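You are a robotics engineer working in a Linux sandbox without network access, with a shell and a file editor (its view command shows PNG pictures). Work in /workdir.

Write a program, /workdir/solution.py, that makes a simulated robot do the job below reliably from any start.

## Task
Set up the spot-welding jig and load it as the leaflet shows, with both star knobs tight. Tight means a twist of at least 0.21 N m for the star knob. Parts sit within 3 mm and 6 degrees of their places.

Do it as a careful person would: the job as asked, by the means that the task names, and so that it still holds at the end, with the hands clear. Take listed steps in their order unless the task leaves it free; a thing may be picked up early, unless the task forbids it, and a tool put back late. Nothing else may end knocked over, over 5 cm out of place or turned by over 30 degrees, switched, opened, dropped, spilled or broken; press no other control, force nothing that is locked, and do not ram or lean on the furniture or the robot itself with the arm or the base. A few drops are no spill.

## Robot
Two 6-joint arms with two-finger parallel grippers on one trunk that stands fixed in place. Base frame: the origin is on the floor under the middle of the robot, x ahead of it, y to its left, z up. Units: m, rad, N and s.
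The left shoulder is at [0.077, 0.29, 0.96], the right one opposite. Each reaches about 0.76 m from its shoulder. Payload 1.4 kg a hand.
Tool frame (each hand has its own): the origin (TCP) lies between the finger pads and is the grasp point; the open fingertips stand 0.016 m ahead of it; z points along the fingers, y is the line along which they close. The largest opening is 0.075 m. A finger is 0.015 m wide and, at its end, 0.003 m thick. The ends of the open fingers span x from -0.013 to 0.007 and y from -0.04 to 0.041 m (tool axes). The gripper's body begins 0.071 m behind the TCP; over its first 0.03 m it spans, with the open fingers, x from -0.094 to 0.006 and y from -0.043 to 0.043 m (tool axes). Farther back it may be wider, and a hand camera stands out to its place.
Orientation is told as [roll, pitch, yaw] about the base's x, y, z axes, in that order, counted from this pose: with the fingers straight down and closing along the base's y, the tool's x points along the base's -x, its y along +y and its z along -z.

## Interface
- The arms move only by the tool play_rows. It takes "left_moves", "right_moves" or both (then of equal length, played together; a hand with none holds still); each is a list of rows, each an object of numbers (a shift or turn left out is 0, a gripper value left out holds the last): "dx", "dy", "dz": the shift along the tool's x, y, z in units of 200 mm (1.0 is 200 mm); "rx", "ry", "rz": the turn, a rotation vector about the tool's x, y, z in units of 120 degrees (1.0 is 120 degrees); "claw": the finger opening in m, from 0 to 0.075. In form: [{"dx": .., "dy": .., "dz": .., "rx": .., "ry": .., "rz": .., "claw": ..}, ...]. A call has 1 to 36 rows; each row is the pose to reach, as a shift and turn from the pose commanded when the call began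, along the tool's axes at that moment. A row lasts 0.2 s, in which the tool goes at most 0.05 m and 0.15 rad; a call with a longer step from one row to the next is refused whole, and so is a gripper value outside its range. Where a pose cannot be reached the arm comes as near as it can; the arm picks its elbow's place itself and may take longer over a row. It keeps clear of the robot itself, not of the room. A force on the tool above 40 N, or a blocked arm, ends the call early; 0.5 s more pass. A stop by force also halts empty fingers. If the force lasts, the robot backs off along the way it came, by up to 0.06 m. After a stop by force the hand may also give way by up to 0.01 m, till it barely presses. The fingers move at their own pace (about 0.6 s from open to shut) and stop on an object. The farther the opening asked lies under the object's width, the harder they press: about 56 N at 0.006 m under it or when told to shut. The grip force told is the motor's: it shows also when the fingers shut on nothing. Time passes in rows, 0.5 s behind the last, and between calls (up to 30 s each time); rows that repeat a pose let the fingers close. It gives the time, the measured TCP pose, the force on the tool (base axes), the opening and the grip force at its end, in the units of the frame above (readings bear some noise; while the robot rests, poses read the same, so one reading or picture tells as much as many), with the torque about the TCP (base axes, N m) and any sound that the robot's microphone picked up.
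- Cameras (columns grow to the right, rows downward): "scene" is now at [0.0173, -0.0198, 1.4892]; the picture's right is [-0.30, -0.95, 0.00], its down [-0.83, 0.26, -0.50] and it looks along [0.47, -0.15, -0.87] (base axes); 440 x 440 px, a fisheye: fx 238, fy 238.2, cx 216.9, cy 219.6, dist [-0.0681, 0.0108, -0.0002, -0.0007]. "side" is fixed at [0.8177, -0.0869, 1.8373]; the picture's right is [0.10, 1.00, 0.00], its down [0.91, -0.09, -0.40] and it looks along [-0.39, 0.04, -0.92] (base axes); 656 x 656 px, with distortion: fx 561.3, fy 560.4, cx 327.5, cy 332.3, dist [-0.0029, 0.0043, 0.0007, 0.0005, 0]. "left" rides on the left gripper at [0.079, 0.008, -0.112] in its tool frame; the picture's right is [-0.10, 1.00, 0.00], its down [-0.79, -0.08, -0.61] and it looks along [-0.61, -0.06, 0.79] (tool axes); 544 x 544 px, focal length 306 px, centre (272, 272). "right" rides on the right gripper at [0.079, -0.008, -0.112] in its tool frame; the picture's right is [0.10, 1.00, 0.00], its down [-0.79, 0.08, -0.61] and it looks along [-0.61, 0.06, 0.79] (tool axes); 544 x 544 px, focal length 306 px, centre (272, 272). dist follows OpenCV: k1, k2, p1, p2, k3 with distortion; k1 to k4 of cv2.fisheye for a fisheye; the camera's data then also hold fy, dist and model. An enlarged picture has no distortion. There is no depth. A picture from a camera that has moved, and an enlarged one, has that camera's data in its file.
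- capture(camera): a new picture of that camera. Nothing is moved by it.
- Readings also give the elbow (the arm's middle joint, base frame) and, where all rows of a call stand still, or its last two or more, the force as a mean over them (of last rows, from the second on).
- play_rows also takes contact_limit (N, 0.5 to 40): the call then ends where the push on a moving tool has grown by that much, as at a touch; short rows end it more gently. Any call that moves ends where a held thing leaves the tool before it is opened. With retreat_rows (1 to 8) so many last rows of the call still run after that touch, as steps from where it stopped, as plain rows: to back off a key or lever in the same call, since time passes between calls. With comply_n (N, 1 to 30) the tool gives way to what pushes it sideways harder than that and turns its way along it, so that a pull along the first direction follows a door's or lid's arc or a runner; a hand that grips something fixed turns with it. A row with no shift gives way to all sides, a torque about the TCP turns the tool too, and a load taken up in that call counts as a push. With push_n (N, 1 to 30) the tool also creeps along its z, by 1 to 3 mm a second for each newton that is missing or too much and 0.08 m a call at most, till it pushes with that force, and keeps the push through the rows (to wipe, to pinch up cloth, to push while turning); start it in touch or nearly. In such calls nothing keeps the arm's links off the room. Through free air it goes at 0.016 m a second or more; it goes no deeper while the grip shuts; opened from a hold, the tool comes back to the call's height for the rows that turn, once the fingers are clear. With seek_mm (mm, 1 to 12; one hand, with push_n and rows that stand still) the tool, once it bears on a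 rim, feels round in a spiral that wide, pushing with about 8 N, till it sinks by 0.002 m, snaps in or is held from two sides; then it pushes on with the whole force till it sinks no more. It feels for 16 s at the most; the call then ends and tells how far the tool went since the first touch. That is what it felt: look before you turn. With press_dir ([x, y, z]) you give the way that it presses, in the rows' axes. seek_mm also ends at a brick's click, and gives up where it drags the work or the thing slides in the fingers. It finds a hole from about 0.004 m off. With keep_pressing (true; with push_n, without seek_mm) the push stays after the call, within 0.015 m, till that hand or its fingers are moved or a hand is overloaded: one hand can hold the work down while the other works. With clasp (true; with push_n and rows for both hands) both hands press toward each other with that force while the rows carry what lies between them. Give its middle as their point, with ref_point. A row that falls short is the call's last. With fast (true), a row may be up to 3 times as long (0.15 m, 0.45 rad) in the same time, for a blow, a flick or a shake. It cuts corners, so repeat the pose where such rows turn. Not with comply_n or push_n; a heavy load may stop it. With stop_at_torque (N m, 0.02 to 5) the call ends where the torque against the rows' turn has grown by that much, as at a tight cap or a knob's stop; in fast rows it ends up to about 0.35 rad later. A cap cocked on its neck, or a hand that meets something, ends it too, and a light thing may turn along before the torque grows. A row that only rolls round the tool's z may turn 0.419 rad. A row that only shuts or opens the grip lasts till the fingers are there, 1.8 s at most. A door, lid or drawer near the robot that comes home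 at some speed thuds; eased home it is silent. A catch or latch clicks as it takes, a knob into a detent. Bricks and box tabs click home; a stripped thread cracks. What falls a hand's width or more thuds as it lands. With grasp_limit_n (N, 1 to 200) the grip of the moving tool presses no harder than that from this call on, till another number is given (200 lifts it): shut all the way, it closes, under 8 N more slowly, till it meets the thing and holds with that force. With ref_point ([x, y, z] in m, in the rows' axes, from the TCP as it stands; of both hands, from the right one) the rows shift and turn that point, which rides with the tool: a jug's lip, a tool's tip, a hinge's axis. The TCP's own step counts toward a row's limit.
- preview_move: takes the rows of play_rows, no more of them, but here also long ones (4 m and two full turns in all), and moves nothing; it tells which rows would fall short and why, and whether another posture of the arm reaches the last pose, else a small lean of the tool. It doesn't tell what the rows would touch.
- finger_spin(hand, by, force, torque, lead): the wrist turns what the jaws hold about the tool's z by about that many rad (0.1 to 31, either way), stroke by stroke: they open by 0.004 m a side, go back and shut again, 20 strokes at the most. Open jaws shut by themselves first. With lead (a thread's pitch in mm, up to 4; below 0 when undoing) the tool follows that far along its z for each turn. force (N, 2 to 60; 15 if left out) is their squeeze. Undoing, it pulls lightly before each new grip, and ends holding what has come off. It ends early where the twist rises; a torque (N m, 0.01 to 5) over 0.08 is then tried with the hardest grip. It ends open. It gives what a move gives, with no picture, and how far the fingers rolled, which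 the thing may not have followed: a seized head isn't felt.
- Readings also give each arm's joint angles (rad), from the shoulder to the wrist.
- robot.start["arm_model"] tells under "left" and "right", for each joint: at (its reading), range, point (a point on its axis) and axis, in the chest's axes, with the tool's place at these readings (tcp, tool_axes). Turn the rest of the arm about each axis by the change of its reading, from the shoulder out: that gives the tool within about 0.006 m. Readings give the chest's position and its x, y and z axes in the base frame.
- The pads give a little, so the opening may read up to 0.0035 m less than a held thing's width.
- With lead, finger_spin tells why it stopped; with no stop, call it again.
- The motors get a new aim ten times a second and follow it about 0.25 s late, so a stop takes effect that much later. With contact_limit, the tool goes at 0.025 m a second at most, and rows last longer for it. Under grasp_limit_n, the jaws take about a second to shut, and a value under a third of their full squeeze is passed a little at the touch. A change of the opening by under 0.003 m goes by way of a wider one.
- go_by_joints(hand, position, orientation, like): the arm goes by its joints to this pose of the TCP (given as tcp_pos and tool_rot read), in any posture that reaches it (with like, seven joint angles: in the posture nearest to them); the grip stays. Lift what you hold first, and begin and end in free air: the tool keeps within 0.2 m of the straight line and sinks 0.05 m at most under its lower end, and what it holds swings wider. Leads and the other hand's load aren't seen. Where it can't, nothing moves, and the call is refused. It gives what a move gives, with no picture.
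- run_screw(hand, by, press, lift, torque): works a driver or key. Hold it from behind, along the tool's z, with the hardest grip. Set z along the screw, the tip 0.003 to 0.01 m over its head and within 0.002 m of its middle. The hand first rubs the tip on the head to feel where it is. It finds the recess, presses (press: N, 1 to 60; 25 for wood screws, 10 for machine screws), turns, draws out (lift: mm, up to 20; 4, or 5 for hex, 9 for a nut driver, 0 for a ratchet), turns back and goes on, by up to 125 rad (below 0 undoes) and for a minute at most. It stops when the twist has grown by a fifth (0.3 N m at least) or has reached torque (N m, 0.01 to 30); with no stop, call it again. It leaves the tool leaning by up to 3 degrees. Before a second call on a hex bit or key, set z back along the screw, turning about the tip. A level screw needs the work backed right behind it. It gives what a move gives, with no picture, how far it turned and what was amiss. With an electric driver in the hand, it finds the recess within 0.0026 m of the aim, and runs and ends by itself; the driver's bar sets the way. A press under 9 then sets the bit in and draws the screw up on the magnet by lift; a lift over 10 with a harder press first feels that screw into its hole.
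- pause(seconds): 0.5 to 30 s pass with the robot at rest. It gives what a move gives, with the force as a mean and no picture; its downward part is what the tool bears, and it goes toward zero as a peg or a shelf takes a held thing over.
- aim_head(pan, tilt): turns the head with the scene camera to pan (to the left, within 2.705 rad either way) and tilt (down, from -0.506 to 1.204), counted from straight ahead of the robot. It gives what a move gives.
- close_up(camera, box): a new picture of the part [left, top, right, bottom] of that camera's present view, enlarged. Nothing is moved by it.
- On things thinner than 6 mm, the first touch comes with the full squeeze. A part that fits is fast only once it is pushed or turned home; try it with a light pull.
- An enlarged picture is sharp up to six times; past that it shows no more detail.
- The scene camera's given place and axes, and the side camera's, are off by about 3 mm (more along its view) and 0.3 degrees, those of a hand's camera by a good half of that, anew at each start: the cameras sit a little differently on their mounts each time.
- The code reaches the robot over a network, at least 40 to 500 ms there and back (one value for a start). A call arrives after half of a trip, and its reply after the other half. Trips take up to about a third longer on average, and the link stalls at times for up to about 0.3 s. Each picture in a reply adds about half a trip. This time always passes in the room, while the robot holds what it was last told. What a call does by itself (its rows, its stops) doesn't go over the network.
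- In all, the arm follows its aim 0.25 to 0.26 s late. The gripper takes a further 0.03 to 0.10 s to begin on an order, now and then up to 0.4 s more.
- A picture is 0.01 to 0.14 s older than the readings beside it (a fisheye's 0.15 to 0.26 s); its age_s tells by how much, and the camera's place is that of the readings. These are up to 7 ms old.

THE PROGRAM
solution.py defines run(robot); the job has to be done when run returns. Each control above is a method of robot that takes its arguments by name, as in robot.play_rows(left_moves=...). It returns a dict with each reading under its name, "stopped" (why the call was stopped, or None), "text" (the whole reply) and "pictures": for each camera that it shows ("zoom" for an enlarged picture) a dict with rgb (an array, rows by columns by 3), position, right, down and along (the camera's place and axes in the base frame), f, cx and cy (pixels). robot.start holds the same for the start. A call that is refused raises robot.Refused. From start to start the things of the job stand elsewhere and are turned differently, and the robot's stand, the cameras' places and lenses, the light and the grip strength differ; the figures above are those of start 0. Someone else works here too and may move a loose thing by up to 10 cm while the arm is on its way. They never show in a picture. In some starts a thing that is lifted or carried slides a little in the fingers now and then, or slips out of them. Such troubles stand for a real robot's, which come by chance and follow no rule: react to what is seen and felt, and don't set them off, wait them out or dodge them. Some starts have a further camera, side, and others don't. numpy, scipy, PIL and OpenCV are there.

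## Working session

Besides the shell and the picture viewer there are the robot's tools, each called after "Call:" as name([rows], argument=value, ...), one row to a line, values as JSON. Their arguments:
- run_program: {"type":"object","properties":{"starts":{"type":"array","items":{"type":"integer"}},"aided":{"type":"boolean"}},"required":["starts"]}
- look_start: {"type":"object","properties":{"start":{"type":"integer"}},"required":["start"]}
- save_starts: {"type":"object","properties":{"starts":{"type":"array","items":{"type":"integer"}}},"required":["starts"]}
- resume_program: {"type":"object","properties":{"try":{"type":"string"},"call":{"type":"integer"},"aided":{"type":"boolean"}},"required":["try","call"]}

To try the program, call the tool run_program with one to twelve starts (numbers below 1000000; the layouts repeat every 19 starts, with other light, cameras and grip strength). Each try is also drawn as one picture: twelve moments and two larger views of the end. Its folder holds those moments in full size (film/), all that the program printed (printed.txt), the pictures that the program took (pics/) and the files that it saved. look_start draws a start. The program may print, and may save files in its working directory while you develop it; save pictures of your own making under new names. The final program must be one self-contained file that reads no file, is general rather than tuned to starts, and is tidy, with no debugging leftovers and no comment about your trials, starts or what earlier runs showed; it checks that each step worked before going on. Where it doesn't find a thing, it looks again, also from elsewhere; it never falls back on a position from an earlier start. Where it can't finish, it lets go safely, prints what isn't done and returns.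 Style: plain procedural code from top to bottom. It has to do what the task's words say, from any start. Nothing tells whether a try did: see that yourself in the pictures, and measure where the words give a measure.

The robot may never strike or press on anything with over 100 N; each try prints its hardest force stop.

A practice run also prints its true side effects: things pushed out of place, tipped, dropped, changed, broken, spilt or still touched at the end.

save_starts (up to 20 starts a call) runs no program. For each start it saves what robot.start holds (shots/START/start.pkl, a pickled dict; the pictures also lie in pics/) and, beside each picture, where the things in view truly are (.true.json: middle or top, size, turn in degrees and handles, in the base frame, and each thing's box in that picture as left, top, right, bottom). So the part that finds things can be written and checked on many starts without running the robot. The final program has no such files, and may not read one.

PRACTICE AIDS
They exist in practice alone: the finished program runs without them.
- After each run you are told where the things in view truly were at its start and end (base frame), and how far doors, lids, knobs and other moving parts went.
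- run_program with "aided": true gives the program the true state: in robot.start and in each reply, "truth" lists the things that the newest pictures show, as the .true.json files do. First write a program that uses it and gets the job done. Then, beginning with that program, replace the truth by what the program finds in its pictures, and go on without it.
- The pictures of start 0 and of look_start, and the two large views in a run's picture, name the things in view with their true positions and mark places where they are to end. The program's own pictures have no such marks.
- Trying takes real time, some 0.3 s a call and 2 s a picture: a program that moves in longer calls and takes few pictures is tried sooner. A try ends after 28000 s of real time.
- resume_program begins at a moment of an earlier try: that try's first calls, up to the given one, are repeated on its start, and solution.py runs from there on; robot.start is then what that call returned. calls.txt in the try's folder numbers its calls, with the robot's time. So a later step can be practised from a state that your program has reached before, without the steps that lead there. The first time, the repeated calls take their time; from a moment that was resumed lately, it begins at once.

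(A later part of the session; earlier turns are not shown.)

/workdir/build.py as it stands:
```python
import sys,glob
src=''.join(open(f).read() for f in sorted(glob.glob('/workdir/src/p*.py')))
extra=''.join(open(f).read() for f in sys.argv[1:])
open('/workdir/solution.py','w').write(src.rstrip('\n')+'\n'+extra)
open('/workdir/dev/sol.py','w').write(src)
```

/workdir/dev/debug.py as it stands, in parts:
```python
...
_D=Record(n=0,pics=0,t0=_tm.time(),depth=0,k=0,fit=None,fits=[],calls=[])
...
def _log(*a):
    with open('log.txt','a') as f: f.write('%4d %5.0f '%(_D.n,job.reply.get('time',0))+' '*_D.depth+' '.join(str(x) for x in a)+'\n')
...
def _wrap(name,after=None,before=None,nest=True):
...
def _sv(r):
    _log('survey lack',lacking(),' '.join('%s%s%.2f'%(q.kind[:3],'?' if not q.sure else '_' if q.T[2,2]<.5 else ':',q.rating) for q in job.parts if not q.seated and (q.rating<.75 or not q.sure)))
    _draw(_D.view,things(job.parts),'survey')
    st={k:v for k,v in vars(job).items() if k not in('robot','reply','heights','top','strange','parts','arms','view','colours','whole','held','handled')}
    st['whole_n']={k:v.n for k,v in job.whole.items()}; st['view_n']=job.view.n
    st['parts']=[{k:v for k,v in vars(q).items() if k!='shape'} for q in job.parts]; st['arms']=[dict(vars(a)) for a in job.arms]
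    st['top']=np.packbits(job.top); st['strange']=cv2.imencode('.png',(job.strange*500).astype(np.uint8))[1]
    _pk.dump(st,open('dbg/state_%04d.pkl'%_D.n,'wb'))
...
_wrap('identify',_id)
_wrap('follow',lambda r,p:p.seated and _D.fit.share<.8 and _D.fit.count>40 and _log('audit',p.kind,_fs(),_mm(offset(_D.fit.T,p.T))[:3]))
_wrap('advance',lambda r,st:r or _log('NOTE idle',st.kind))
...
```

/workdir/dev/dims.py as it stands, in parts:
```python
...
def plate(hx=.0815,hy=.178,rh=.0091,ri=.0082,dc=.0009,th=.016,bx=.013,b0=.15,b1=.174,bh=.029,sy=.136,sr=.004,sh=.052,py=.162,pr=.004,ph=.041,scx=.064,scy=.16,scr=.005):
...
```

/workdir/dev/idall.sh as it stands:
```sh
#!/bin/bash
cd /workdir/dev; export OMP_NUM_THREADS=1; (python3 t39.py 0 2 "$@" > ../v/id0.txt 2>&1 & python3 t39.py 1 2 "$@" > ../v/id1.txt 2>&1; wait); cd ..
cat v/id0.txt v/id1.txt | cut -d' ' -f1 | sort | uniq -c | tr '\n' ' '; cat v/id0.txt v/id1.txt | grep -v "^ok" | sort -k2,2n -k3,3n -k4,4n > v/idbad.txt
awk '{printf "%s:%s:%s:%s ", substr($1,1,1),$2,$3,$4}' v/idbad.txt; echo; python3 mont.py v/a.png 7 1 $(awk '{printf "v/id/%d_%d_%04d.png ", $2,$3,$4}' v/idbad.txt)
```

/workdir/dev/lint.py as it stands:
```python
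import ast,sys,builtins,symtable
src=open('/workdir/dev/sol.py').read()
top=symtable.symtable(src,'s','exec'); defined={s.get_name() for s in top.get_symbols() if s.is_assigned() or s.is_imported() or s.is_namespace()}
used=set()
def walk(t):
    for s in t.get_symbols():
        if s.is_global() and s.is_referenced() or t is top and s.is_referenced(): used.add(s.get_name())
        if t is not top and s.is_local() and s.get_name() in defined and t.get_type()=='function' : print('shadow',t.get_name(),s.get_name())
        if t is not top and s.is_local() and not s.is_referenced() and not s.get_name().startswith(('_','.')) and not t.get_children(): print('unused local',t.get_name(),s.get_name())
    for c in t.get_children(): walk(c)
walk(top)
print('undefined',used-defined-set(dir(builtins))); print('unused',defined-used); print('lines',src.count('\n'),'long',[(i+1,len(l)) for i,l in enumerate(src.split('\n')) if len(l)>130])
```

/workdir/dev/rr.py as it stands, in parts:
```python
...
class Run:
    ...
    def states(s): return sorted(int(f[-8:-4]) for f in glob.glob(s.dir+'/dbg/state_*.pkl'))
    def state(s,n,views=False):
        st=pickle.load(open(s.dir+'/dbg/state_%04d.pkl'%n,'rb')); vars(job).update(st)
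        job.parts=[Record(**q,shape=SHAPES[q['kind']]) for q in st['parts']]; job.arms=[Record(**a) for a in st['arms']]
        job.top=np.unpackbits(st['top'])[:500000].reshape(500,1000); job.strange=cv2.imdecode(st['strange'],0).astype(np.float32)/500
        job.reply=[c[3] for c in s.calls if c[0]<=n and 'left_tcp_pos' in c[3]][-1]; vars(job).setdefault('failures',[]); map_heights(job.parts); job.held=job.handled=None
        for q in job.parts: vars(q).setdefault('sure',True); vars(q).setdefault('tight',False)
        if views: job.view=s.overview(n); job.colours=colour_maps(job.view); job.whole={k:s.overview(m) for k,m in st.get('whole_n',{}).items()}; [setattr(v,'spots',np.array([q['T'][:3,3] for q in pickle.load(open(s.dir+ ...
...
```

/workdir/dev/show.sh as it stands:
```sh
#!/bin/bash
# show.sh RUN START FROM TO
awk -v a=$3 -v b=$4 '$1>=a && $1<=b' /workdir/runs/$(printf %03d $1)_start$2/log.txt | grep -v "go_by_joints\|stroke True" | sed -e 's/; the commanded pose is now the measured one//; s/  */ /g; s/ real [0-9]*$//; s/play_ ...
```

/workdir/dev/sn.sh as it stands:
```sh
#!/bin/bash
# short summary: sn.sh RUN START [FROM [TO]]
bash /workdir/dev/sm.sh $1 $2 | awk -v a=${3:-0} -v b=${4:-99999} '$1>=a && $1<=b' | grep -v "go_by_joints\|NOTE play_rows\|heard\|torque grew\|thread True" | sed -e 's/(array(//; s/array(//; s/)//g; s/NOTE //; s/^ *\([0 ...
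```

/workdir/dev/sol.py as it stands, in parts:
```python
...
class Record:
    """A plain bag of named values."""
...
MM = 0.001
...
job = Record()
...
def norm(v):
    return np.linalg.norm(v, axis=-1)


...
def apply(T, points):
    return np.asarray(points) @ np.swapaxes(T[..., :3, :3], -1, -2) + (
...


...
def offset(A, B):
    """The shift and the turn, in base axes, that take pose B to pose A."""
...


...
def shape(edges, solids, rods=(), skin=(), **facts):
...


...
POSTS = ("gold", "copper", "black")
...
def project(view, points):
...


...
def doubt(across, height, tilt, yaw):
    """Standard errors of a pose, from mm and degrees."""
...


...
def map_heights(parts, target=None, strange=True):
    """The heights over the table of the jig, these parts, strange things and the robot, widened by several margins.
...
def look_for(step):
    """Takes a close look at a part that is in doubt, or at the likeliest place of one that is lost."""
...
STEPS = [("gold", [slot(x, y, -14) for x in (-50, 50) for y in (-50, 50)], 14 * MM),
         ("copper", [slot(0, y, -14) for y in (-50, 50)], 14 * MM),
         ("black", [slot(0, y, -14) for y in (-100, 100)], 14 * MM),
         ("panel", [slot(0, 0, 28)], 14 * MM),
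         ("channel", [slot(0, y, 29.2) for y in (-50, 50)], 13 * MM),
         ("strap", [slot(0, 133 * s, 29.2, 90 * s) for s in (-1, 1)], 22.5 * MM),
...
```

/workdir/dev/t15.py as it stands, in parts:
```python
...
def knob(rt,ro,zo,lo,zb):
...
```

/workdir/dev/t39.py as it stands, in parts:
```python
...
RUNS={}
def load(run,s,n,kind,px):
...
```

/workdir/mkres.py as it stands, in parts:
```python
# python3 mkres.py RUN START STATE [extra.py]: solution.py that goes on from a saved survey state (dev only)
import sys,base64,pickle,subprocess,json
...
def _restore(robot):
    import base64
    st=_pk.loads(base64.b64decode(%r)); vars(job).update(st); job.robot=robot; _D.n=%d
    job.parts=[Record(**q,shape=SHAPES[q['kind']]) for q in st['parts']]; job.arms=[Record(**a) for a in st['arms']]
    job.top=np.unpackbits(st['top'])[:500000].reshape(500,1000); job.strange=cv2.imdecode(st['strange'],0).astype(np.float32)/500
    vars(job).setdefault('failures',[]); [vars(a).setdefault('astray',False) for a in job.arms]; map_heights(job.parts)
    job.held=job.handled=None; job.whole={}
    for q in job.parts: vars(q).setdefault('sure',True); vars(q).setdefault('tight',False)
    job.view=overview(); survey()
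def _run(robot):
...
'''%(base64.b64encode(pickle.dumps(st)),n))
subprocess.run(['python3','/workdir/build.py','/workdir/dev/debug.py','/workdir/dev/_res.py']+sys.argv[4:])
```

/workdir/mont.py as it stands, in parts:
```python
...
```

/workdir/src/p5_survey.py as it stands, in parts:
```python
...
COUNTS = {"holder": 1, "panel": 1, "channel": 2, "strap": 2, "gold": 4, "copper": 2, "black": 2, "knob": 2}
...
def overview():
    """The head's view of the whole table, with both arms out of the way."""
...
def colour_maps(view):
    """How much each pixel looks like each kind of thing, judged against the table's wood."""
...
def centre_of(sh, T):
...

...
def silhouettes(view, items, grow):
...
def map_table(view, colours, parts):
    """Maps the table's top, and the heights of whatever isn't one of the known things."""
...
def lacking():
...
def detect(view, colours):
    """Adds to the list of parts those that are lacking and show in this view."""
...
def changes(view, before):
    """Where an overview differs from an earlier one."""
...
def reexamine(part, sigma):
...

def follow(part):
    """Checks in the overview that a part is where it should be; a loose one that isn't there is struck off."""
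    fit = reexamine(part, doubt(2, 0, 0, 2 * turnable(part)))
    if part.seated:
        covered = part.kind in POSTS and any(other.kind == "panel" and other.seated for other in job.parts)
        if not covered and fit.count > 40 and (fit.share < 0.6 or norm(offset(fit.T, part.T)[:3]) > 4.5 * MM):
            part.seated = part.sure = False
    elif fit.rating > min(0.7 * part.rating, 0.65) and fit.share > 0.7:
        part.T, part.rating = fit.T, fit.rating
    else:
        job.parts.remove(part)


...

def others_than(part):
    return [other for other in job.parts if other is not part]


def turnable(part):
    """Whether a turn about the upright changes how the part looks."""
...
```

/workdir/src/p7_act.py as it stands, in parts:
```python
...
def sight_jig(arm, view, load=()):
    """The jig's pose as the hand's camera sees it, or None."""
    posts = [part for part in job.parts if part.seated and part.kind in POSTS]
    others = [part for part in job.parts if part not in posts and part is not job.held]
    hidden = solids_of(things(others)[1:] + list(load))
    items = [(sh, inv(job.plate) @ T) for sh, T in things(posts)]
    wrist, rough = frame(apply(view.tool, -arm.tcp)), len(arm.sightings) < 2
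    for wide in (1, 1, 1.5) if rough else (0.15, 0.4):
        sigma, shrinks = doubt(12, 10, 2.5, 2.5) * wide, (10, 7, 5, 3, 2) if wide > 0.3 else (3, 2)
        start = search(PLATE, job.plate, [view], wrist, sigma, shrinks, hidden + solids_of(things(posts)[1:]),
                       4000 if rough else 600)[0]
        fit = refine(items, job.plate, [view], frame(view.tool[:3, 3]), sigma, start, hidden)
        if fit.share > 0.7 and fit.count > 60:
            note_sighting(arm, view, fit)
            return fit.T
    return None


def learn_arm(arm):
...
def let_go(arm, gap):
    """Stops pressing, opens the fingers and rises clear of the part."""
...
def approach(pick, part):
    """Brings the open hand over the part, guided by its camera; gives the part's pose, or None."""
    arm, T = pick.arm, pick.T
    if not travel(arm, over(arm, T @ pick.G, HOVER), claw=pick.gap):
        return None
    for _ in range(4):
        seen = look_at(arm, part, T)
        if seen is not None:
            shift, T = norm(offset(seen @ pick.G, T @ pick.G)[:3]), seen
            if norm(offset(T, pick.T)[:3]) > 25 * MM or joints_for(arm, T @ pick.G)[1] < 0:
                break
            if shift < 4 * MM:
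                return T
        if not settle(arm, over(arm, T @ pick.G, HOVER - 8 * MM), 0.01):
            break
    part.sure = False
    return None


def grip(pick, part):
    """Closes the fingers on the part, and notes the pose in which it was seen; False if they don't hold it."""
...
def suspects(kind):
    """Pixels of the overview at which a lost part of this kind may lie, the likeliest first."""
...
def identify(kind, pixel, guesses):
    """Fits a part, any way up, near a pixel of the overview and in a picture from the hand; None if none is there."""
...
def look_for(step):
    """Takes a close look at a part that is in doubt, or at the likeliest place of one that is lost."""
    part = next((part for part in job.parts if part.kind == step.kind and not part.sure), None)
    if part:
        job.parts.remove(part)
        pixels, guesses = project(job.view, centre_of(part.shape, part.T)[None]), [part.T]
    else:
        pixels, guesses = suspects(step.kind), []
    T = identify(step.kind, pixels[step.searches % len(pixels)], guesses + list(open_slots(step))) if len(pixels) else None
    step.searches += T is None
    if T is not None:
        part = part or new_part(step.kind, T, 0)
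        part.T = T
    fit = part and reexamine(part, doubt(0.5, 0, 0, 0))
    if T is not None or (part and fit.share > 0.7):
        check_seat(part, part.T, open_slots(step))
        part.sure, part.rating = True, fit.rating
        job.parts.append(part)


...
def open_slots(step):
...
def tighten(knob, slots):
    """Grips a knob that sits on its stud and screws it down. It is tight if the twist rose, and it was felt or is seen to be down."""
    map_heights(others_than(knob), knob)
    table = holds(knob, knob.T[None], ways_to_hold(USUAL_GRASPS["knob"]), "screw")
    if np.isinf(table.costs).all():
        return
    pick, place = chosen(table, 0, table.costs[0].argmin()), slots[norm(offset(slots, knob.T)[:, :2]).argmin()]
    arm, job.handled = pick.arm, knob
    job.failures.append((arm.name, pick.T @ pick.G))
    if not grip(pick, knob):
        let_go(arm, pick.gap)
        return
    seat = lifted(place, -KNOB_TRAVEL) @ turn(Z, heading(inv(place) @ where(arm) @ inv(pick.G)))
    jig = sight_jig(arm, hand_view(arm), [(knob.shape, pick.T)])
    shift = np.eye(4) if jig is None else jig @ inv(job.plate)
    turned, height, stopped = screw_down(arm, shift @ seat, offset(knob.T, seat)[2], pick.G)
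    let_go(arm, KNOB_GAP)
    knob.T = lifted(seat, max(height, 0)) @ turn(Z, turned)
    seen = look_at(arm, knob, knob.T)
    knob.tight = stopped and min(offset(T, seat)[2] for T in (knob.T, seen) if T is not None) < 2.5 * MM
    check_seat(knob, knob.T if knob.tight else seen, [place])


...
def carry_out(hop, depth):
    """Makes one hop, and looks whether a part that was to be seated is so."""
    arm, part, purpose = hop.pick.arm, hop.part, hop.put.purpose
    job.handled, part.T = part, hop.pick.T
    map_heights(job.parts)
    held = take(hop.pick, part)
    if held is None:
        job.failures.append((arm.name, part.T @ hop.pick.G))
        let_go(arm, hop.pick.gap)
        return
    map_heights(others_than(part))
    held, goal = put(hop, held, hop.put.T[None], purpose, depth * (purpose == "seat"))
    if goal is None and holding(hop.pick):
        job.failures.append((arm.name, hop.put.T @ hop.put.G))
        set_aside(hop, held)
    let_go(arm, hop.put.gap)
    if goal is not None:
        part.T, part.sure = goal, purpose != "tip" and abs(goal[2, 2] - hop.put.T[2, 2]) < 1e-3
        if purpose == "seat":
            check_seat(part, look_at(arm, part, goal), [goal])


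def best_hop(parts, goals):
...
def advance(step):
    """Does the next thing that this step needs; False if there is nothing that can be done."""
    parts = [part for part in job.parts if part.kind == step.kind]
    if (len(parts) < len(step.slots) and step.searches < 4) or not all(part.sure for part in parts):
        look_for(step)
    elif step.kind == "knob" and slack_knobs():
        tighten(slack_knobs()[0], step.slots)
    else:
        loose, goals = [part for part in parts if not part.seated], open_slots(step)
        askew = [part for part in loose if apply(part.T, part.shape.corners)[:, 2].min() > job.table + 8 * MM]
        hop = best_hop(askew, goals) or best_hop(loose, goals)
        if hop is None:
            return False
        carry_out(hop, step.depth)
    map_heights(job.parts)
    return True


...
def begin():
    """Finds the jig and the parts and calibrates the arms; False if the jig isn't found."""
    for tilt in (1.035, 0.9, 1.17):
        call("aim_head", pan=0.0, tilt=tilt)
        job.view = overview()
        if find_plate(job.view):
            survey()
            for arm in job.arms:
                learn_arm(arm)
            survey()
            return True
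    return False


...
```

```bash
cd /workdir && bash dev/show.sh 20 46 676 742 130 | grep -v "settle\|rise\|go_by" | head -40; python3 mont.py v/a.png 1 0.8 runs/020_start46/dbg/0733*survey.jpg
```

```text
677 fingers 44 -> 44.4 0.1
678 RESULT False 
683 survey lack ['copper'] 
683 HOP knob left [0.28 0.38 0.76] yaw-69 p20 s-6 -> left [0.46 0.23 0.83] yaw15 p20 s0 seat cost 2.7 w 31
686 look knob [-0.5 0.6 0.6 -0. 0.1 1.1] share 0.90 n 160 slack 0.44
688 fingers 0 -> 32.7 51.5
690 inhand [ 1.6 -0.6 1. -1.2 -0. 0.9] share 0.94 n 130
693 inhand [-0.1 0.3 0.2 -0.9 -0.2 0.5] share 0.89 n 131
693 jig left [ 0.4 0.5 0.1 0.1 -0. -0.1] share 0.90 n 123
698 home [ 1. -0.5 -0.5 0. 0.1 0.4] F [-0.1, 0.6, 2.2]
700 NOTE thread True [-0.4 1.1 0.3 0.4 -0.4 0.8] F [-2.4, -0.6, -11.6]
702 fingers 44 -> 44.5 0.0
704 look knob [ 0.6 1.2 -0.1 -0. 0. 1.5] share 0.91 n 162 slack 0.61
704 RESULT True 
710 survey lack ['copper', 'knob'] 
713 NOTE identify knob [646. 190.] None share 0.63 n 267
717 survey lack ['copper', 'knob'] 
722 NOTE identify knob [646. 190.] None share 0.60 n 192
726 survey lack ['copper', 'knob'] 
729 NOTE identify knob [646. 190.] (array([0.46, 0.23, 0.82]), 'up', array([-0.02, 0.07, 1. ])) share 0.97 n 300
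733 survey lack ['copper'] 
733 HOP tighten
737 survey lack ['copper'] 
737 HOP tighten
741 survey lack ['copper'] 
741 HOP tighten
```

View /workdir/v/a.png

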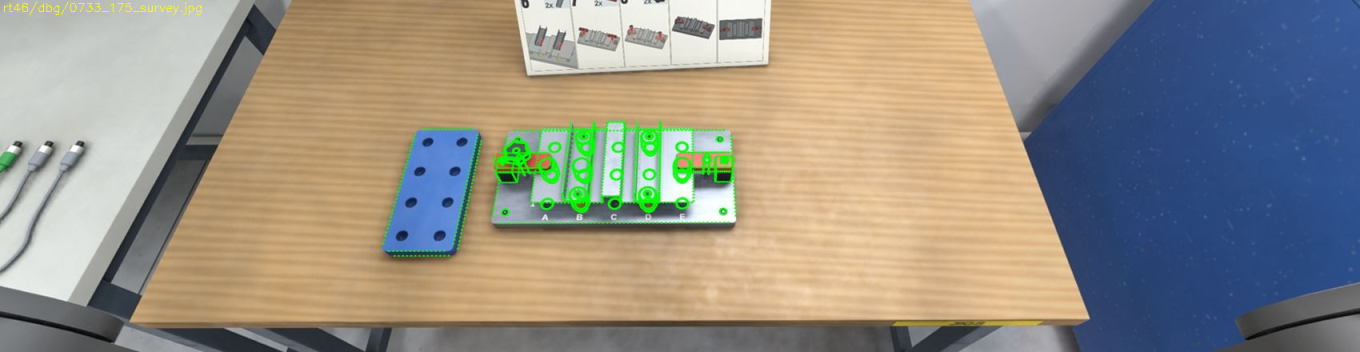

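```bash
cd /workdir && python3 - <<'E'
p='src/p5_survey.py'; s=open(p).read()
old=s[s.index("def follow("):s.index("def others_than")]
new='''def stirred(before, seated):
    """The seated or the loose parts that were handled, or look different, since an earlier overview."""
    changed = changes(job.view, before)
    return [part for part in job.parts if part.seated == seated
            and (part is job.handled or changed[silhouettes(job.view, [(part.shape, part.T)], 2) > 0].mean() > 0.03)]


def follow(part):
    """Checks in the overview that a loose part is where it should be, and strikes it off if not."""
    fit = reexamine(part, doubt(2, 0, 0, 2 * turnable(part)))
    if fit.rating > min(0.7 * part.rating, 0.65) and fit.share > 0.7:
        part.T, part.rating = fit.T, fit.rating
    else:
        job.parts.remove(part)


def audit(part):
    """Puts a seated part in doubt if the overview doesn't show it in its place."""
    if part.kind in POSTS and any(other.kind == "panel" and other.seated for other in job.parts):
        return
    fit = reexamine(part, doubt(2, 0, 0, 2 * turnable(part)))
    if fit.count > 40 and (fit.share < 0.6 or norm(offset(fit.T, part.T)[:3]) > 4.5 * MM):
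        part.seated = part.sure = False


def askew(part):
    """Whether a loose part lies on something other than the table."""
    return not part.seated and apply(part.T, part.shape.corners)[:, 2].min() > job.table + 8 * MM


def survey():
    """Follows the parts in a new overview, finds those that have gone, and maps the table."""
    before, job.view = job.view, overview()
    job.colours = colour_maps(job.view)
    for part in stirred(before, False):
        follow(part)
    if lacking():
        map_table(job.view, job.colours, job.parts)
        detect(job.view, job.colours)
    map_table(job.view, job.colours, job.parts)
    if not lacking() and not any(askew(part) or not part.sure and on_jig(part) for part in job.parts):
        for part in stirred(job.audited, True):
            audit(part)
        job.audited = job.view
    for kind in set(COUNTS) - set(lacking()):
        if (job.handled or kind not in job.whole) and all(part.sure for part in job.parts if part.kind == kind):
            job.whole[kind] = job.view
    job.view.spots = np.array([part.T[:3, 3] for part in job.parts]).reshape(-1, 3)
    job.handled = None
    map_heights(job.parts)


'''
new=new.replace("askew(part) or not part.sure and on_jig(part)","askew(part) or not part.sure")
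s=s.replace(old,new); open(p,'w').write(s)
p='src/p7_act.py'; s=open(p).read()
s=s.replace('''        askew = [part for part in loose if apply(part.T, part.shape.corners)[:, 2].min() > job.table + 8 * MM]
        hop = best_hop(askew, goals) or best_hop(loose, goals)
''','''        hop = best_hop([part for part in loose if askew(part)], goals) or best_hop(loose, goals)
''')
s=s.replace("        job.view = overview()\n        if find_plate","        job.view = job.audited = overview()\n        if find_plate")
old=s[s.index("    part = next((part for part in job.parts if part.kind == step.kind and not part.sure)"):s.index("    step.searches += T is None")]
new='''    part = next((part for part in job.parts if part.kind == step.kind and not part.sure), None)
    job.parts = others_than(part)
    pixels, guesses = suspects(step.kind), list(open_slots(step))
    if part:
        outer = project(job.view, apply(part.T, part.shape.corners))
        pixels = [pixel for pixel in pixels if (pixel > outer.min(0) - 8).all() and (pixel < outer.max(0) + 8).all()]
        pixels, guesses = [*pixels[:1], project(job.view, centre_of(part.shape, part.T)[None])[0]], [part.T] + guesses
    T = identify(step.kind, pixels[step.searches % len(pixels)], guesses) if pixels else None
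'''
s=s.replace(old,new)
s=s.replace('''        job.failures.append((arm.name, part.T @ hop.pick.G))
        let_go(arm, hop.pick.gap)
        return
''','''        job.failures.append((arm.name, part.T @ hop.pick.G))
        part.sure = False
        let_go(arm, hop.pick.gap)
        return
''').replace('''            break
    part.sure = False
    return None
''','''            break
    return None
''')
s=s.replace('''    if np.isinf(table.costs).all():
        return
    pick, place''','''    if np.isinf(table.costs).all():
        knob.sure = False
        return
    pick, place''').replace('''    if not grip(pick, knob):
        let_go(arm, pick.gap)
''','''    if not grip(pick, knob):
        knob.sure = False
        let_go(arm, pick.gap)
''')
open(p,'w').write(s)
s=open('dev/debug.py').read()
s=s.replace("_wrap('follow',lambda r,p:p.seated and _D.fit.share<.8 and _D.fit.count>40 and _log(","_wrap('audit',lambda r,p:not p.seated and _log('NOTE',").replace("'whole','held'","'whole','audited','held'")
open('dev/debug.py','w').write(s)
s=open('mkres.py').read().replace("job.view=overview(); survey()","job.view=job.audited=overview(); survey()"); open('mkres.py','w').write(s)
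E
grep -n "def look_for" -A 22 src/p7_act.py; grep -n "audit" dev/debug.py
```

```text
403:def look_for(step):
404-    """Takes a close look at a part that is in doubt, or at the likeliest place of one that is lost."""
405-    part = next((part for part in job.parts if part.kind == step.kind and not part.sure), None)
406-    job.parts = others_than(part)
407-    pixels, guesses = suspects(step.kind), list(open_slots(step))
408-    if part:
409-        outer = project(job.view, apply(part.T, part.shape.corners))
410-        pixels = [pixel for pixel in pixels if (pixel > outer.min(0) - 8).all() and (pixel < outer.max(0) + 8).all()]
411-        pixels, guesses = [*pixels[:1], project(job.view, centre_of(part.shape, part.T)[None])[0]], [part.T] + guesses
412-    T = identify(step.kind, pixels[step.searches % len(pixels)], guesses) if pixels else None
413-    step.searches += T is None
414-    if T is not None:
415-        part = part or new_part(step.kind, T, 0)
416-        part.T = T
417-    fit = part and reexamine(part, doubt(0.5, 0, 0, 0))
418-    if T is not None or (part and fit.share > 0.7):
419-        check_seat(part, part.T, open_slots(step))
420-        part.sure, part.rating = True, fit.rating
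421-        job.parts.append(part)
422-
423-
424-# ---------------------------------------------------------------- the job
425-
73:    st={k:v for k,v in vars(job).items() if k not in('robot','reply','heights','top','strange','parts','arms','view','colours','whole','audited','held','handled')}
90:_wrap('audit',lambda r,p:not p.seated and _log('NOTE','audit',p.kind,_fs(),_mm(offset(_D.fit.T,p.T))[:3]))
```

```bash
cd /workdir && python3 build.py && python3 dev/lint.py | head; cat > dev/t44.py <<'E'
from t39 import *
# look_for replay for a few cases
for run,s,n,kind in [(20,40,968,'knob'),(20,40,1079,'knob'),(20,51,776,'knob'),(20,47,797,'channel'),(20,47,711,'channel'),(20,44,620,'channel'),(20,46,729,'knob'),(20,40,804,'strap')]:
    v,g,t=load(run,s,n,kind,np.zeros(2)); R=RUNS[run,s]; R.state(max(m for m in R.states() if m<n),True)
    first=max(int(l.split()[0]) for l in open(R.dir+'/log.txt') if 'DROP '+kind in l and int(l.split()[0])<n); m=max(m for m in R.states() if m<first)
    job.whole[kind]=R.overview(m); job.whole[kind].spots=np.array([q['T'][:3,3] for q in pickle.load(open(R.dir+'/dbg/state_%04d.pkl'%m,'rb'))['parts']])
    st=[Record(kind=k,slots=job.plate@np.array(sl),searches=0) for k,sl,d in STEPS if k==kind][0]; old=list(job.parts); look_for(st); p=job.parts[-1]
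    print(s,n,kind,(centre_of(p.shape,p.T).round(3),p.T[2,:3].round(2)) if st.searches==0 else None)
E
cd dev; export OMP_NUM_THREADS=1; python3 t44.py 2>&1 | tail
```

```text
shadow circle x
shadow circle y
unused local rectangle z
unused local rectangle corner
unused local rectangle step
shadow rectangle y
shadow rectangle x
unused local box y0
unused local box y1
unused local box z0
40 968 knob (array([0.51, 0.03, 0.77]), array([ 0.33,  0.93, -0.15]))
40 1079 knob (array([0.53, 0.03, 0.76]), array([0.08, 0.89, 0.45]))
51 776 knob (array([0.5 , 0.4 , 0.75]), array([ 0.27,  0.96, -0.01]))
47 797 channel (array([0.46, 0.05, 0.79]), array([-0.19,  0.14,  0.97]))
47 711 channel (array([0.45, 0.05, 0.81]), array([-0.01,  0.12,  0.99]))
44 620 channel (array([0.62, 0.06, 0.78]), array([-0.44,  0.02,  0.9 ]))
46 729 knob (array([0.47, 0.24, 0.81]), array([0.05, 0.94, 0.35]))
40 804 strap None
```

```bash
cd /workdir && python3 build.py dev/debug.py && rm -rf old/src_021 && cp -r src old/src_021
```

```text
(no output)
```

Call:
run_program(starts=[58,59,60,61,62,63,64,65,66,67], aided=true)

```text
start 58: the program did not end by itself; ended at 508 s after 184 calls; force stops 0; side effects: none; picture: runs/021_start58/film.png
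truly, at the start (base frame, m): locating post middle [0.389, 0.551, 0.768], turned 159.0 degrees; locating post middle [0.606, 0.186, 0.768], turned -63.0 degrees; locating post middle [0.43, 0.634, 0.768], turned -83.0 degrees; locating post middle [0.689, 0.44, 0.768], turned 109.0 degrees; rest post middle [0.518, 0.392, 0.761], turned 62.0 degrees; rest post middle [0.297, 0.211, 0.761], turned 168.0 degrees; backing post middle [0.287, 0.565, 0.761], turned -13.0 degrees; backing post middle [0.331, 0.397, 0.761], turned -86.0 degrees; ribbed panel middle [0.387, -0.246, 0.75], turned 92.0 degrees; steel channel middle [0.652, 0.009, 0.751], turned 2.0 degrees; clamp strap middle [0.31, 0.314, 0.746], turned -24.0 degrees; steel channel middle [0.532, -0.142, 0.751], turned 23.0 degrees; clamp strap middle [0.318, 0.106, 0.746], turned 113.0 degrees; star knob middle [0.546, 0.583, 0.749], turned 17.0 degrees; star knob middle [0.285, 0.461, 0.749], turned 115.0 degrees; blue post holder middle [0.44, 0.475, 0.749], turned -90.0 degrees
truly, at the end (base frame, m): locating post middle [0.41, 0.25, 0.772], turned -36.0 degrees; locating post middle [0.51, 0.25, 0.772], turned -19.0 degrees; locating post middle [0.41, 0.15, 0.772], turned 37.0 degrees; locating post middle [0.51, 0.15, 0.772], turned 123.0 degrees; rest post middle [0.518, 0.392, 0.761], turned 62.0 degrees; rest post middle [0.297, 0.211, 0.761], turned 168.0 degrees; backing post middle [0.46, 0.25, 0.765], turned -58.0 degrees; backing post middle [0.33, 0.397, 0.761], turned -95.0 degrees; ribbed panel middle [0.387, -0.246, 0.75], turned 92.0 degrees; steel channel middle [0.652, 0.009, 0.751], turned 2.0 degrees; clamp strap middle [0.31, 0.314, 0.746], turned -24.0 degrees; steel channel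 middle [0.532, -0.142, 0.751], turned 23.0 degrees; clamp strap middle [0.318, 0.106, 0.746], turned 113.0 degrees; star knob middle [0.546, 0.583, 0.749], turned 17.0 degrees; star knob middle [0.285, 0.461, 0.749], turned 115.0 degrees; blue post holder middle [0.44, 0.475, 0.749], turned -90.0 degrees

start 59: the program ran to its end; ended at 1975 s after 698 calls; force stops 0; side effects: none; picture: runs/021_start59/film.png
truly, at the start (base frame, m): locating post middle [0.269, 0.36, 0.768], turned -90.0 degrees; locating post middle [0.382, 0.636, 0.768], turned -178.0 degrees; locating post middle [0.335, 0.383, 0.768], turned 10.0 degrees; locating post middle [0.645, 0.566, 0.768], turned 38.0 degrees; rest post middle [0.306, 0.202, 0.761], turned 44.0 degrees; rest post middle [0.621, 0.38, 0.761], turned 162.0 degrees; backing post middle [0.295, 0.544, 0.761], turned -14.0 degrees; backing post middle [0.289, 0.487, 0.761], turned 63.0 degrees; ribbed panel middle [0.377, -0.132, 0.75], turned -103.0 degrees; steel channel middle [0.615, 0.123, 0.751], turned -162.0 degrees; clamp strap middle [0.317, 0.288, 0.746], turned -82.0 degrees; steel channel middle [0.613, -0.108, 0.751], turned -139.0 degrees; clamp strap middle [0.294, 0.094, 0.746], turned 98.0 degrees; star knob middle [0.611, 0.489, 0.749], turned -55.0 degrees; star knob middle [0.511, 0.671, 0.749], turned -179.0 degrees; blue post holder middle [0.44, 0.475, 0.749], turned -90.0 degrees
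truly, at the end (base frame, m): locating post middle [0.41, 0.15, 0.772], turned 179.0 degrees; locating post middle [0.51, 0.25, 0.772], turned -43.0 degrees; locating post middle [0.41, 0.25, 0.772], turned 25.0 degrees; locating post middle [0.51, 0.15, 0.772], turned 35.0 degrees; rest post middle [0.46, 0.3, 0.765], turned -32.0 degrees; rest post middle [0.46, 0.1, 0.765], turned -167.0 degrees; backing post middle [0.46, 0.15, 0.765], turned 121.0 degrees; backing post middle [0.46, 0.25, 0.765], turned 78.0 degrees; ribbed panel middle [0.461, 0.2, 0.796], turned -90.0 degrees; steel channel middle [0.459, 0.25, 0.798], turned -90.0 degrees; clamp strap middle [0.46, 0.067, 0.794], turned -90.0 degrees; steel channel middle [0.461, 0.15, 0.798], turned -90.0 degrees; clamp strap middle [0.46, 0.333, 0.794], turned 90.0 degrees; star knob middle [0.46, 0.064, 0.808], turned -67.0 degrees; star knob middle [0.46, 0.336, 0.808], turned 142.0 degrees; blue post holder middle [0.44, 0.475, 0.749], turned -90.0 degrees
The jig is set up and loaded, and both knobs are tight.

start 60: the program ran to its end; ended at 1678 s after 675 calls; force stops 0; side effects: none; picture: runs/021_start60/film.png
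truly, at the start (base frame, m): locating post middle [0.429, 0.409, 0.768], turned -23.0 degrees; locating post middle [0.292, 0.349, 0.768], turned 57.0 degrees; locating post middle [0.611, 0.288, 0.768], turned -102.0 degrees; locating post middle [0.59, 0.204, 0.768], turned 126.0 degrees; rest post middle [0.335, 0.188, 0.761], turned -155.0 degrees; rest post middle [0.368, 0.363, 0.761], turned 31.0 degrees; backing post middle [0.413, 0.191, 0.761], turned 33.0 degrees; backing post middle [0.405, 0.489, 0.761], turned -121.0 degrees; ribbed panel middle [0.359, -0.375, 0.75], turned 92.0 degrees; steel channel middle [0.472, -0.273, 0.751], turned 178.0 degrees; clamp strap middle [0.319, 0.016, 0.746], turned 98.0 degrees; steel channel middle [0.594, -0.324, 0.751], turned -41.0 degrees; clamp strap middle [0.314, -0.163, 0.746], turned -122.0 degrees; star knob middle [0.545, 0.454, 0.749], turned -154.0 degrees; star knob middle [0.478, 0.408, 0.749], turned 179.0 degrees; blue post holder middle [0.44, 0.275, 0.749], turned -90.0 degrees
truly, at the end (base frame, m): locating post middle [0.51, -0.05, 0.772], turned 42.0 degrees; locating post middle [0.41, 0.05, 0.772], turned 117.0 degrees; locating post middle [0.51, 0.05, 0.772], turned -87.0 degrees; locating post middle [0.41, -0.05, 0.772], turned 81.0 degrees; rest post middle [0.46, 0.1, 0.765], turned -35.0 degrees; rest post middle [0.46, -0.1, 0.765], turned -89.0 degrees; backing post middle [0.46, 0.05, 0.765], turned -162.0 degrees; backing post middle [0.46, -0.05, 0.765], turned 177.0 degrees; ribbed panel middle [0.46, 0.0, 0.796], turned 90.0 degrees; steel channel middle [0.46, -0.05, 0.798], turned 90.0 degrees; clamp strap middle [0.46, 0.133, 0.794], turned 90.0 degrees; steel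 channel middle [0.46, 0.049, 0.798], turned -90.0 degrees; clamp strap middle [0.46, -0.133, 0.794], turned -90.0 degrees; star knob middle [0.46, 0.136, 0.808], turned 174.0 degrees; star knob middle [0.46, -0.136, 0.808], turned 161.0 degrees
The jig is set up and loaded, and both knobs are tight.

start 61: the program ran to its end; ended at 1824 s after 667 calls; force stops 0; side effects: none; picture: runs/021_start61/film.png
truly, at the start (base frame, m): locating post middle [0.299, 0.335, 0.768], turned 75.0 degrees; locating post middle [0.606, 0.052, 0.768], turned -24.0 degrees; locating post middle [0.314, 0.236, 0.768], turned 143.0 degrees; locating post middle [0.605, 0.144, 0.768], turned -179.0 degrees; rest post middle [0.432, 0.25, 0.752], turned -5.0 degrees; rest post middle [0.435, 0.415, 0.761], turned -166.0 degrees; backing post middle [0.28, 0.538, 0.761], turned -93.0 degrees; backing post middle [0.589, 0.458, 0.761], turned 180.0 degrees; ribbed panel middle [0.362, -0.333, 0.75], turned -97.0 degrees; steel channel middle [0.569, -0.218, 0.751], turned 51.0 degrees; clamp strap middle [0.312, 0.137, 0.746], turned -32.0 degrees; steel channel middle [0.522, -0.368, 0.751], turned 35.0 degrees; clamp strap middle [0.322, -0.15, 0.746], turned 57.0 degrees; star knob middle [0.49, 0.442, 0.749], turned -136.0 degrees; star knob middle [0.418, 0.512, 0.749], turned -18.0 degrees; blue post holder middle [0.44, 0.325, 0.749], turned -90.0 degrees
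truly, at the end (base frame, m): locating post middle [0.51, 0.0, 0.772], turned -10.0 degrees; locating post middle [0.41, 0.1, 0.772], turned 82.0 degrees; locating post middle [0.51, 0.1, 0.772], turned -165.0 degrees; rest post middle [0.46, -0.05, 0.765], turned -26.0 degrees; rest post middle [0.46, 0.15, 0.765], turned -11.0 degrees; backing post middle [0.46, 0.1, 0.765], turned 27.0 degrees; backing post middle [0.46, 0.0, 0.765], turned 105.0 degrees; ribbed panel middle [0.46, 0.05, 0.796], turned -90.0 degrees; steel channel middle [0.46, 0.1, 0.798], turned 90.0 degrees; clamp strap middle [0.46, -0.083, 0.794], turned -90.0 degrees; steel channel middle [0.46, 0.0, 0.798], turned 89.0 degrees; clamp strap middle [0.46, 0.183, 0.794], turned 90.0 degrees; star knob middle [0.46, -0.086, 0.808], turned 101.0 degrees; star knob middle [0.46, 0.186, 0.808], turned -141.0 degrees
The jig is set up and loaded, and both knobs are tight.

start 62: the program ran to its end; ended at 1530 s after 571 calls; force stops 0; side effects: none; picture: runs/021_start62/film.png
truly, at the start (base frame, m): locating post middle [0.319, 0.23, 0.768], turned 103.0 degrees; locating post middle [0.559, 0.191, 0.768], turned 116.0 degrees; locating post middle [0.563, 0.063, 0.768], turned -156.0 degrees; locating post middle [0.629, 0.439, 0.768], turned 29.0 degrees; rest post middle [0.499, 0.506, 0.761], turned 160.0 degrees; rest post middle [0.349, 0.51, 0.761], turned -150.0 degrees; backing post middle [0.293, 0.375, 0.761], turned -89.0 degrees; backing post middle [0.473, 0.303, 0.753], turned 0.0 degrees; ribbed panel middle [0.387, -0.231, 0.75], turned 104.0 degrees; steel channel middle [0.581, -0.191, 0.751], turned -71.0 degrees; clamp strap middle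 [0.631, 0.155, 0.746], turned -77.0 degrees; steel channel middle [0.638, -0.325, 0.751], turned 151.0 degrees; clamp strap middle [0.329, 0.12, 0.746], turned -99.0 degrees; star knob middle [0.279, 0.314, 0.749], turned 12.0 degrees; star knob middle [0.439, 0.503, 0.749], turned 59.0 degrees; blue post holder middle [0.44, 0.375, 0.749], turned -90.0 degrees
truly, at the end (base frame, m): locating post middle [0.41, 0.15, 0.772], turned 57.0 degrees; locating post middle [0.41, 0.05, 0.772], turned 115.0 degrees; locating post middle [0.51, 0.15, 0.772], turned -113.0 degrees; locating post middle [0.51, 0.05, 0.772], turned -1.0 degrees; rest post middle [0.46, 0.0, 0.765], turned 96.0 degrees; rest post middle [0.46, 0.2, 0.765], turned -1.0 degrees; backing post middle [0.46, 0.05, 0.765], turned -168.0 degrees; ribbed panel middle [0.46, 0.1, 0.796], turned 90.0 degrees; steel channel middle [0.459, 0.05, 0.798], turned -90.0 degrees; clamp strap middle [0.46, -0.033, 0.794], turned -90.0 degrees; steel channel middle [0.46, 0.15, 0.798], turned 90.0 degrees; clamp strap middle [0.46, 0.233, 0.794], turned 90.0 degrees; star knob middle [0.46, 0.236, 0.808], turned 9.0 degrees; star knob middle [0.46, -0.036, 0.808], turned -78.0 degrees
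The jig is set up and loaded, and both knobs are tight.

start 63: the program ran to its end; ended at 1774 s after 685 calls; force stops 0; side effects: none; picture: runs/021_start63/film.png
truly, at the start (base frame, m): locating post middle [0.403, 0.242, 0.768], turned 70.0 degrees; locating post middle [0.4, 0.562, 0.768], turned -78.0 degrees; locating post middle [0.366, 0.189, 0.768], turned -55.0 degrees; locating post middle [0.654, 0.576, 0.768], turned -94.0 degrees; rest post middle [0.655, 0.423, 0.761], turned 37.0 degrees; rest post middle [0.657, 0.3, 0.761], turned 17.0 degrees; backing post middle [0.339, 0.307, 0.761], turned 60.0 degrees; backing post middle [0.373, 0.608, 0.761], turned -179.0 degrees; ribbed panel middle [0.396, -0.187, 0.75], turned -89.0 degrees; steel channel middle [0.635, -0.119, 0.751], turned -116.0 degrees; clamp strap middle [0.366, 0.058, 0.746], turned 7.0 degrees; steel channel middle [0.562, -0.241, 0.751], turned 39.0 degrees; clamp strap middle [0.352, 0.125, 0.746], turned -15.0 degrees; star knob middle [0.593, 0.538, 0.749], turned 177.0 degrees; star knob middle [0.339, 0.469, 0.749], turned -126.0 degrees; blue post holder middle [0.49, 0.425, 0.749], turned -90.0 degrees
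truly, at the end (base frame, m): locating post middle [0.46, 0.1, 0.772], turned -110.0 degrees; locating post middle [0.56, 0.2, 0.772], turned 42.0 degrees; locating post middle [0.46, 0.2, 0.772], turned 110.0 degrees; locating post middle [0.56, 0.1, 0.772], turned -145.0 degrees; rest post middle [0.51, 0.05, 0.765], turned -8.0 degrees; rest post middle [0.51, 0.25, 0.765], turned 79.0 degrees; backing post middle [0.51, 0.2, 0.765], turned -74.0 degrees; backing post middle [0.51, 0.1, 0.765], turned -89.0 degrees; ribbed panel middle [0.51, 0.149, 0.796], turned -90.0 degrees; steel channel middle [0.51, 0.2, 0.798], turned 90.0 degrees; clamp strap middle [0.509, 0.017, 0.794], turned -87.0 degrees; steel channel middle [0.509, 0.1, 0.798], turned 90.0 degrees; clamp strap middle [0.51, 0.283, 0.794], turned 90.0 degrees; star knob middle [0.51, 0.014, 0.808], turned 115.0 degrees; star knob middle [0.51, 0.286, 0.808], turned 113.0 degrees
The jig is set up and loaded, and both knobs are tight.

start 64: the program ran to its end; ended at 1468 s after 579 calls; force stops 0; side effects: none; picture: runs/021_start64/film.png
truly, at the start (base frame, m): locating post middle [0.372, 0.553, 0.768], turned -34.0 degrees; locating post middle [0.47, 0.656, 0.768], turned 29.0 degrees; locating post middle [0.36, 0.303, 0.768], turned 155.0 degrees; locating post middle [0.535, 0.613, 0.768], turned 110.0 degrees; rest post middle [0.496, 0.552, 0.761], turned -88.0 degrees; rest post middle [0.49, 0.401, 0.752], turned -2.0 degrees; backing post middle [0.298, 0.582, 0.761], turned 62.0 degrees; backing post middle [0.308, 0.279, 0.761], turned 168.0 degrees; ribbed panel middle [0.401, -0.128, 0.75], turned -90.0 degrees; steel channel middle [0.601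, 0.119, 0.751], turned 23.0 degrees; clamp strap middle [0.299, 0.169, 0.746], turned -165.0 degrees; steel channel middle [0.652, -0.115, 0.751], turned -177.0 degrees; clamp strap middle [0.591, -0.001, 0.746], turned 11.0 degrees; star knob middle [0.623, 0.305, 0.749], turned 63.0 degrees; star knob middle [0.277, 0.469, 0.749], turned -89.0 degrees; blue post holder middle [0.44, 0.476, 0.749], turned -90.0 degrees
truly, at the end (base frame, m): locating post middle [0.41, 0.15, 0.772], turned 101.0 degrees; locating post middle [0.51, 0.25, 0.772], turned -15.0 degrees; locating post middle [0.41, 0.25, 0.772], turned 5.0 degrees; locating post middle [0.51, 0.15, 0.772], turned 36.0 degrees; rest post middle [0.46, 0.3, 0.765], turned 48.0 degrees; rest post middle [0.46, 0.1, 0.765], turned -94.0 degrees; backing post middle [0.46, 0.15, 0.765], turned 18.0 degrees; backing post middle [0.46, 0.25, 0.765], turned -117.0 degrees; ribbed panel middle [0.461, 0.2, 0.796], turned -90.0 degrees; steel channel middle [0.46, 0.25, 0.798], turned 90.0 degrees; clamp strap middle [0.46, 0.333, 0.794], turned 90.0 degrees; steel channel middle [0.459, 0.15, 0.798], turned 90.0 degrees; clamp strap middle [0.46, 0.067, 0.794], turned -90.0 degrees; star knob middle [0.46, 0.064, 0.808], turned 12.0 degrees; star knob middle [0.46, 0.336, 0.808], turned -78.0 degrees; blue post holder middle [0.44, 0.476, 0.749], turned -90.0 degrees
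The jig is set up and loaded, and both knobs are tight.

start 65: the program ran to its end; ended at 1512 s after 617 calls; force stops 0; side effects: none; picture: runs/021_start65/film.png
truly, at the start (base frame, m): locating post middle [0.346, 0.306, 0.768], turned -71.0 degrees; locating post middle [0.614, 0.115, 0.768], turned 125.0 degrees; locating post middle [0.566, 0.436, 0.768], turned -54.0 degrees; locating post middle [0.629, 0.316, 0.768], turned 134.0 degrees; rest post middle [0.578, 0.286, 0.761], turned -179.0 degrees; rest post middle [0.679, 0.429, 0.761], turned -114.0 degrees; backing post middle [0.331, 0.198, 0.761], turned -163.0 degrees; backing post middle [0.396, 0.503, 0.761], turned 23.0 degrees; ribbed panel middle [0.346, -0.239, 0.75], turned -81.0 degrees; steel channel middle [0.568, -0.158, 0.751], turned 76.0 degrees; clamp strap middle [0.31, 0.118, 0.746], turned 174.0 degrees; steel channel middle [0.512, -0.295, 0.751], turned 60.0 degrees; clamp strap middle [0.321, 0.032, 0.746], turned 88.0 degrees; star knob middle [0.279, 0.38, 0.749], turned -96.0 degrees; star knob middle [0.315, 0.476, 0.749], turned 71.0 degrees; blue post holder middle [0.44, 0.375, 0.749], turned -90.0 degrees
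truly, at the end (base frame, m): locating post middle [0.41, 0.15, 0.772], turned 34.0 degrees; locating post middle [0.51, 0.15, 0.772], turned 110.0 degrees; locating post middle [0.41, 0.05, 0.772], turned -85.0 degrees; locating post middle [0.51, 0.05, 0.772], turned 149.0 degrees; rest post middle [0.46, 0.2, 0.765], turned 121.0 degrees; rest post middle [0.46, 0.0, 0.765], turned -146.0 degrees; backing post middle [0.46, 0.15, 0.765], turned -13.0 degrees; backing post middle [0.46, 0.05, 0.765], turned 128.0 degrees; ribbed panel middle [0.46, 0.101, 0.796], turned -90.0 degrees; steel channel middle [0.46, 0.15, 0.798], turned 90.0 degrees; clamp strap middle [0.459, -0.033, 0.794], turned -87.0 degrees; steel channel middle [0.46, 0.05, 0.798], turned 90.0 degrees; clamp strap middle [0.46, 0.233, 0.794], turned 90.0 degrees; star knob middle [0.46, -0.036, 0.808], turned -78.0 degrees; star knob middle [0.46, 0.236, 0.808], turned 85.0 degrees
The jig is set up and loaded, and both knobs are tight.

start 66: the program ran to its end; ended at 1534 s after 550 calls; force stops 0; side effects: none; picture: runs/021_start66/film.png
truly, at the start (base frame, m): locating post middle [0.3, 0.347, 0.768], turned -101.0 degrees; locating post middle [0.62, 0.131, 0.768], turned 54.0 degrees; locating post middle [0.655, 0.302, 0.768], turned 10.0 degrees; locating post middle [0.325, 0.583, 0.768], turned -150.0 degrees; rest post middle [0.563, 0.482, 0.761], turned -53.0 degrees; rest post middle [0.551, 0.539, 0.761], turned -64.0 degrees; backing post middle [0.265, 0.234, 0.761], turned 5.0 degrees; backing post middle [0.368, 0.509, 0.761], turned 3.0 degrees; ribbed panel middle [0.368, -0.31, 0.75], turned -103.0 degrees; steel channel middle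 [0.575, -0.077, 0.751], turned -27.0 degrees; clamp strap middle [0.334, 0.251, 0.746], turned -96.0 degrees; steel channel middle [0.599, -0.223, 0.751], turned 143.0 degrees; clamp strap middle [0.309, 0.061, 0.746], turned -67.0 degrees; star knob middle [0.612, 0.234, 0.749], turned 38.0 degrees; star knob middle [0.579, 0.302, 0.749], turned 4.0 degrees; blue post holder middle [0.44, 0.375, 0.749], turned -90.0 degrees
truly, at the end (base frame, m): locating post middle [0.41, 0.15, 0.772], turned -41.0 degrees; locating post middle [0.51, 0.15, 0.772], turned 10.0 degrees; locating post middle [0.51, 0.05, 0.772], turned 41.0 degrees; locating post middle [0.41, 0.05, 0.772], turned 150.0 degrees; rest post middle [0.46, 0.2, 0.765], turned -143.0 degrees; rest post middle [0.46, 0.0, 0.765], turned -154.0 degrees; backing post middle [0.46, 0.05, 0.765], turned -71.0 degrees; ribbed panel middle [0.46, 0.1, 0.796], turned -90.0 degrees; steel channel middle [0.459, 0.15, 0.798], turned -90.0 degrees; clamp strap middle [0.459, -0.033, 0.794], turned -87.0 degrees; steel channel middle [0.46, 0.05, 0.798], turned 90.0 degrees; clamp strap middle [0.46, 0.233, 0.794], turned 90.0 degrees; star knob middle [0.46, -0.036, 0.808], turned 43.0 degrees; star knob middle [0.46, 0.236, 0.808], turned -19.0 degrees
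The jig is set up and loaded, and both knobs are tight.

start 67: the program ran to its end; ended at 1645 s after 601 calls; force stops 0; side effects: none; picture: runs/021_start67/film.png
truly, at the start (base frame, m): locating post middle [0.295, 0.226, 0.768], turned -17.0 degrees; locating post middle [0.279, 0.354, 0.768], turned 164.0 degrees; locating post middle [0.294, 0.302, 0.768], turned 76.0 degrees; locating post middle [0.596, 0.264, 0.753], turned 82.0 degrees; rest post middle [0.602, 0.552, 0.761], turned 60.0 degrees; rest post middle [0.58, 0.361, 0.761], turned -61.0 degrees; backing post middle [0.594, 0.422, 0.761], turned 107.0 degrees; backing post middle [0.421, 0.59, 0.761], turned -13.0 degrees; ribbed panel middle [0.347, -0.158, 0.75], turned -80.0 degrees; steel channel middle [0.528, -0.049, 0.751], turned 135.0 degrees; clamp strap middle [0.284, 0.444, 0.746], turned 104.0 degrees; steel channel middle [0.597, -0.196, 0.751], turned 43.0 degrees; clamp strap middle [0.322, 0.09, 0.746], turned -97.0 degrees; star knob middle [0.487, 0.659, 0.749], turned 162.0 degrees; star knob middle [0.357, 0.601, 0.749], turned 59.0 degrees; blue post holder middle [0.44, 0.475, 0.749], turned -90.0 degrees
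truly, at the end (base frame, m): locating post middle [0.41, 0.25, 0.772], turned -62.0 degrees; locating post middle [0.51, 0.25, 0.772], turned 0.0 degrees; locating post middle [0.41, 0.15, 0.772], turned -88.0 degrees; locating post middle [0.51, 0.15, 0.772], turned 162.0 degrees; rest post middle [0.46, 0.1, 0.765], turned 14.0 degrees; rest post middle [0.46, 0.3, 0.765], turned 89.0 degrees; backing post middle [0.46, 0.15, 0.765], turned 90.0 degrees; backing post middle [0.46, 0.25, 0.765], turned -58.0 degrees; ribbed panel middle [0.46, 0.199, 0.796], turned 90.0 degrees; steel channel middle [0.46, 0.249, 0.798], turned -90.0 degrees; clamp strap middle [0.46, 0.333, 0.794], turned 90.0 degrees; steel channel middle [0.46, 0.15, 0.798], turned 90.0 degrees; clamp strap middle [0.46, 0.067, 0.794], turned -90.0 degrees; star knob middle [0.46, 0.064, 0.808], turned 55.0 degrees; star knob middle [0.46, 0.336, 0.808], turned 84.0 degrees; blue post holder middle [0.44, 0.475, 0.749], turned -90.0 degrees
The jig is set up and loaded, and both knobs are tight.
```

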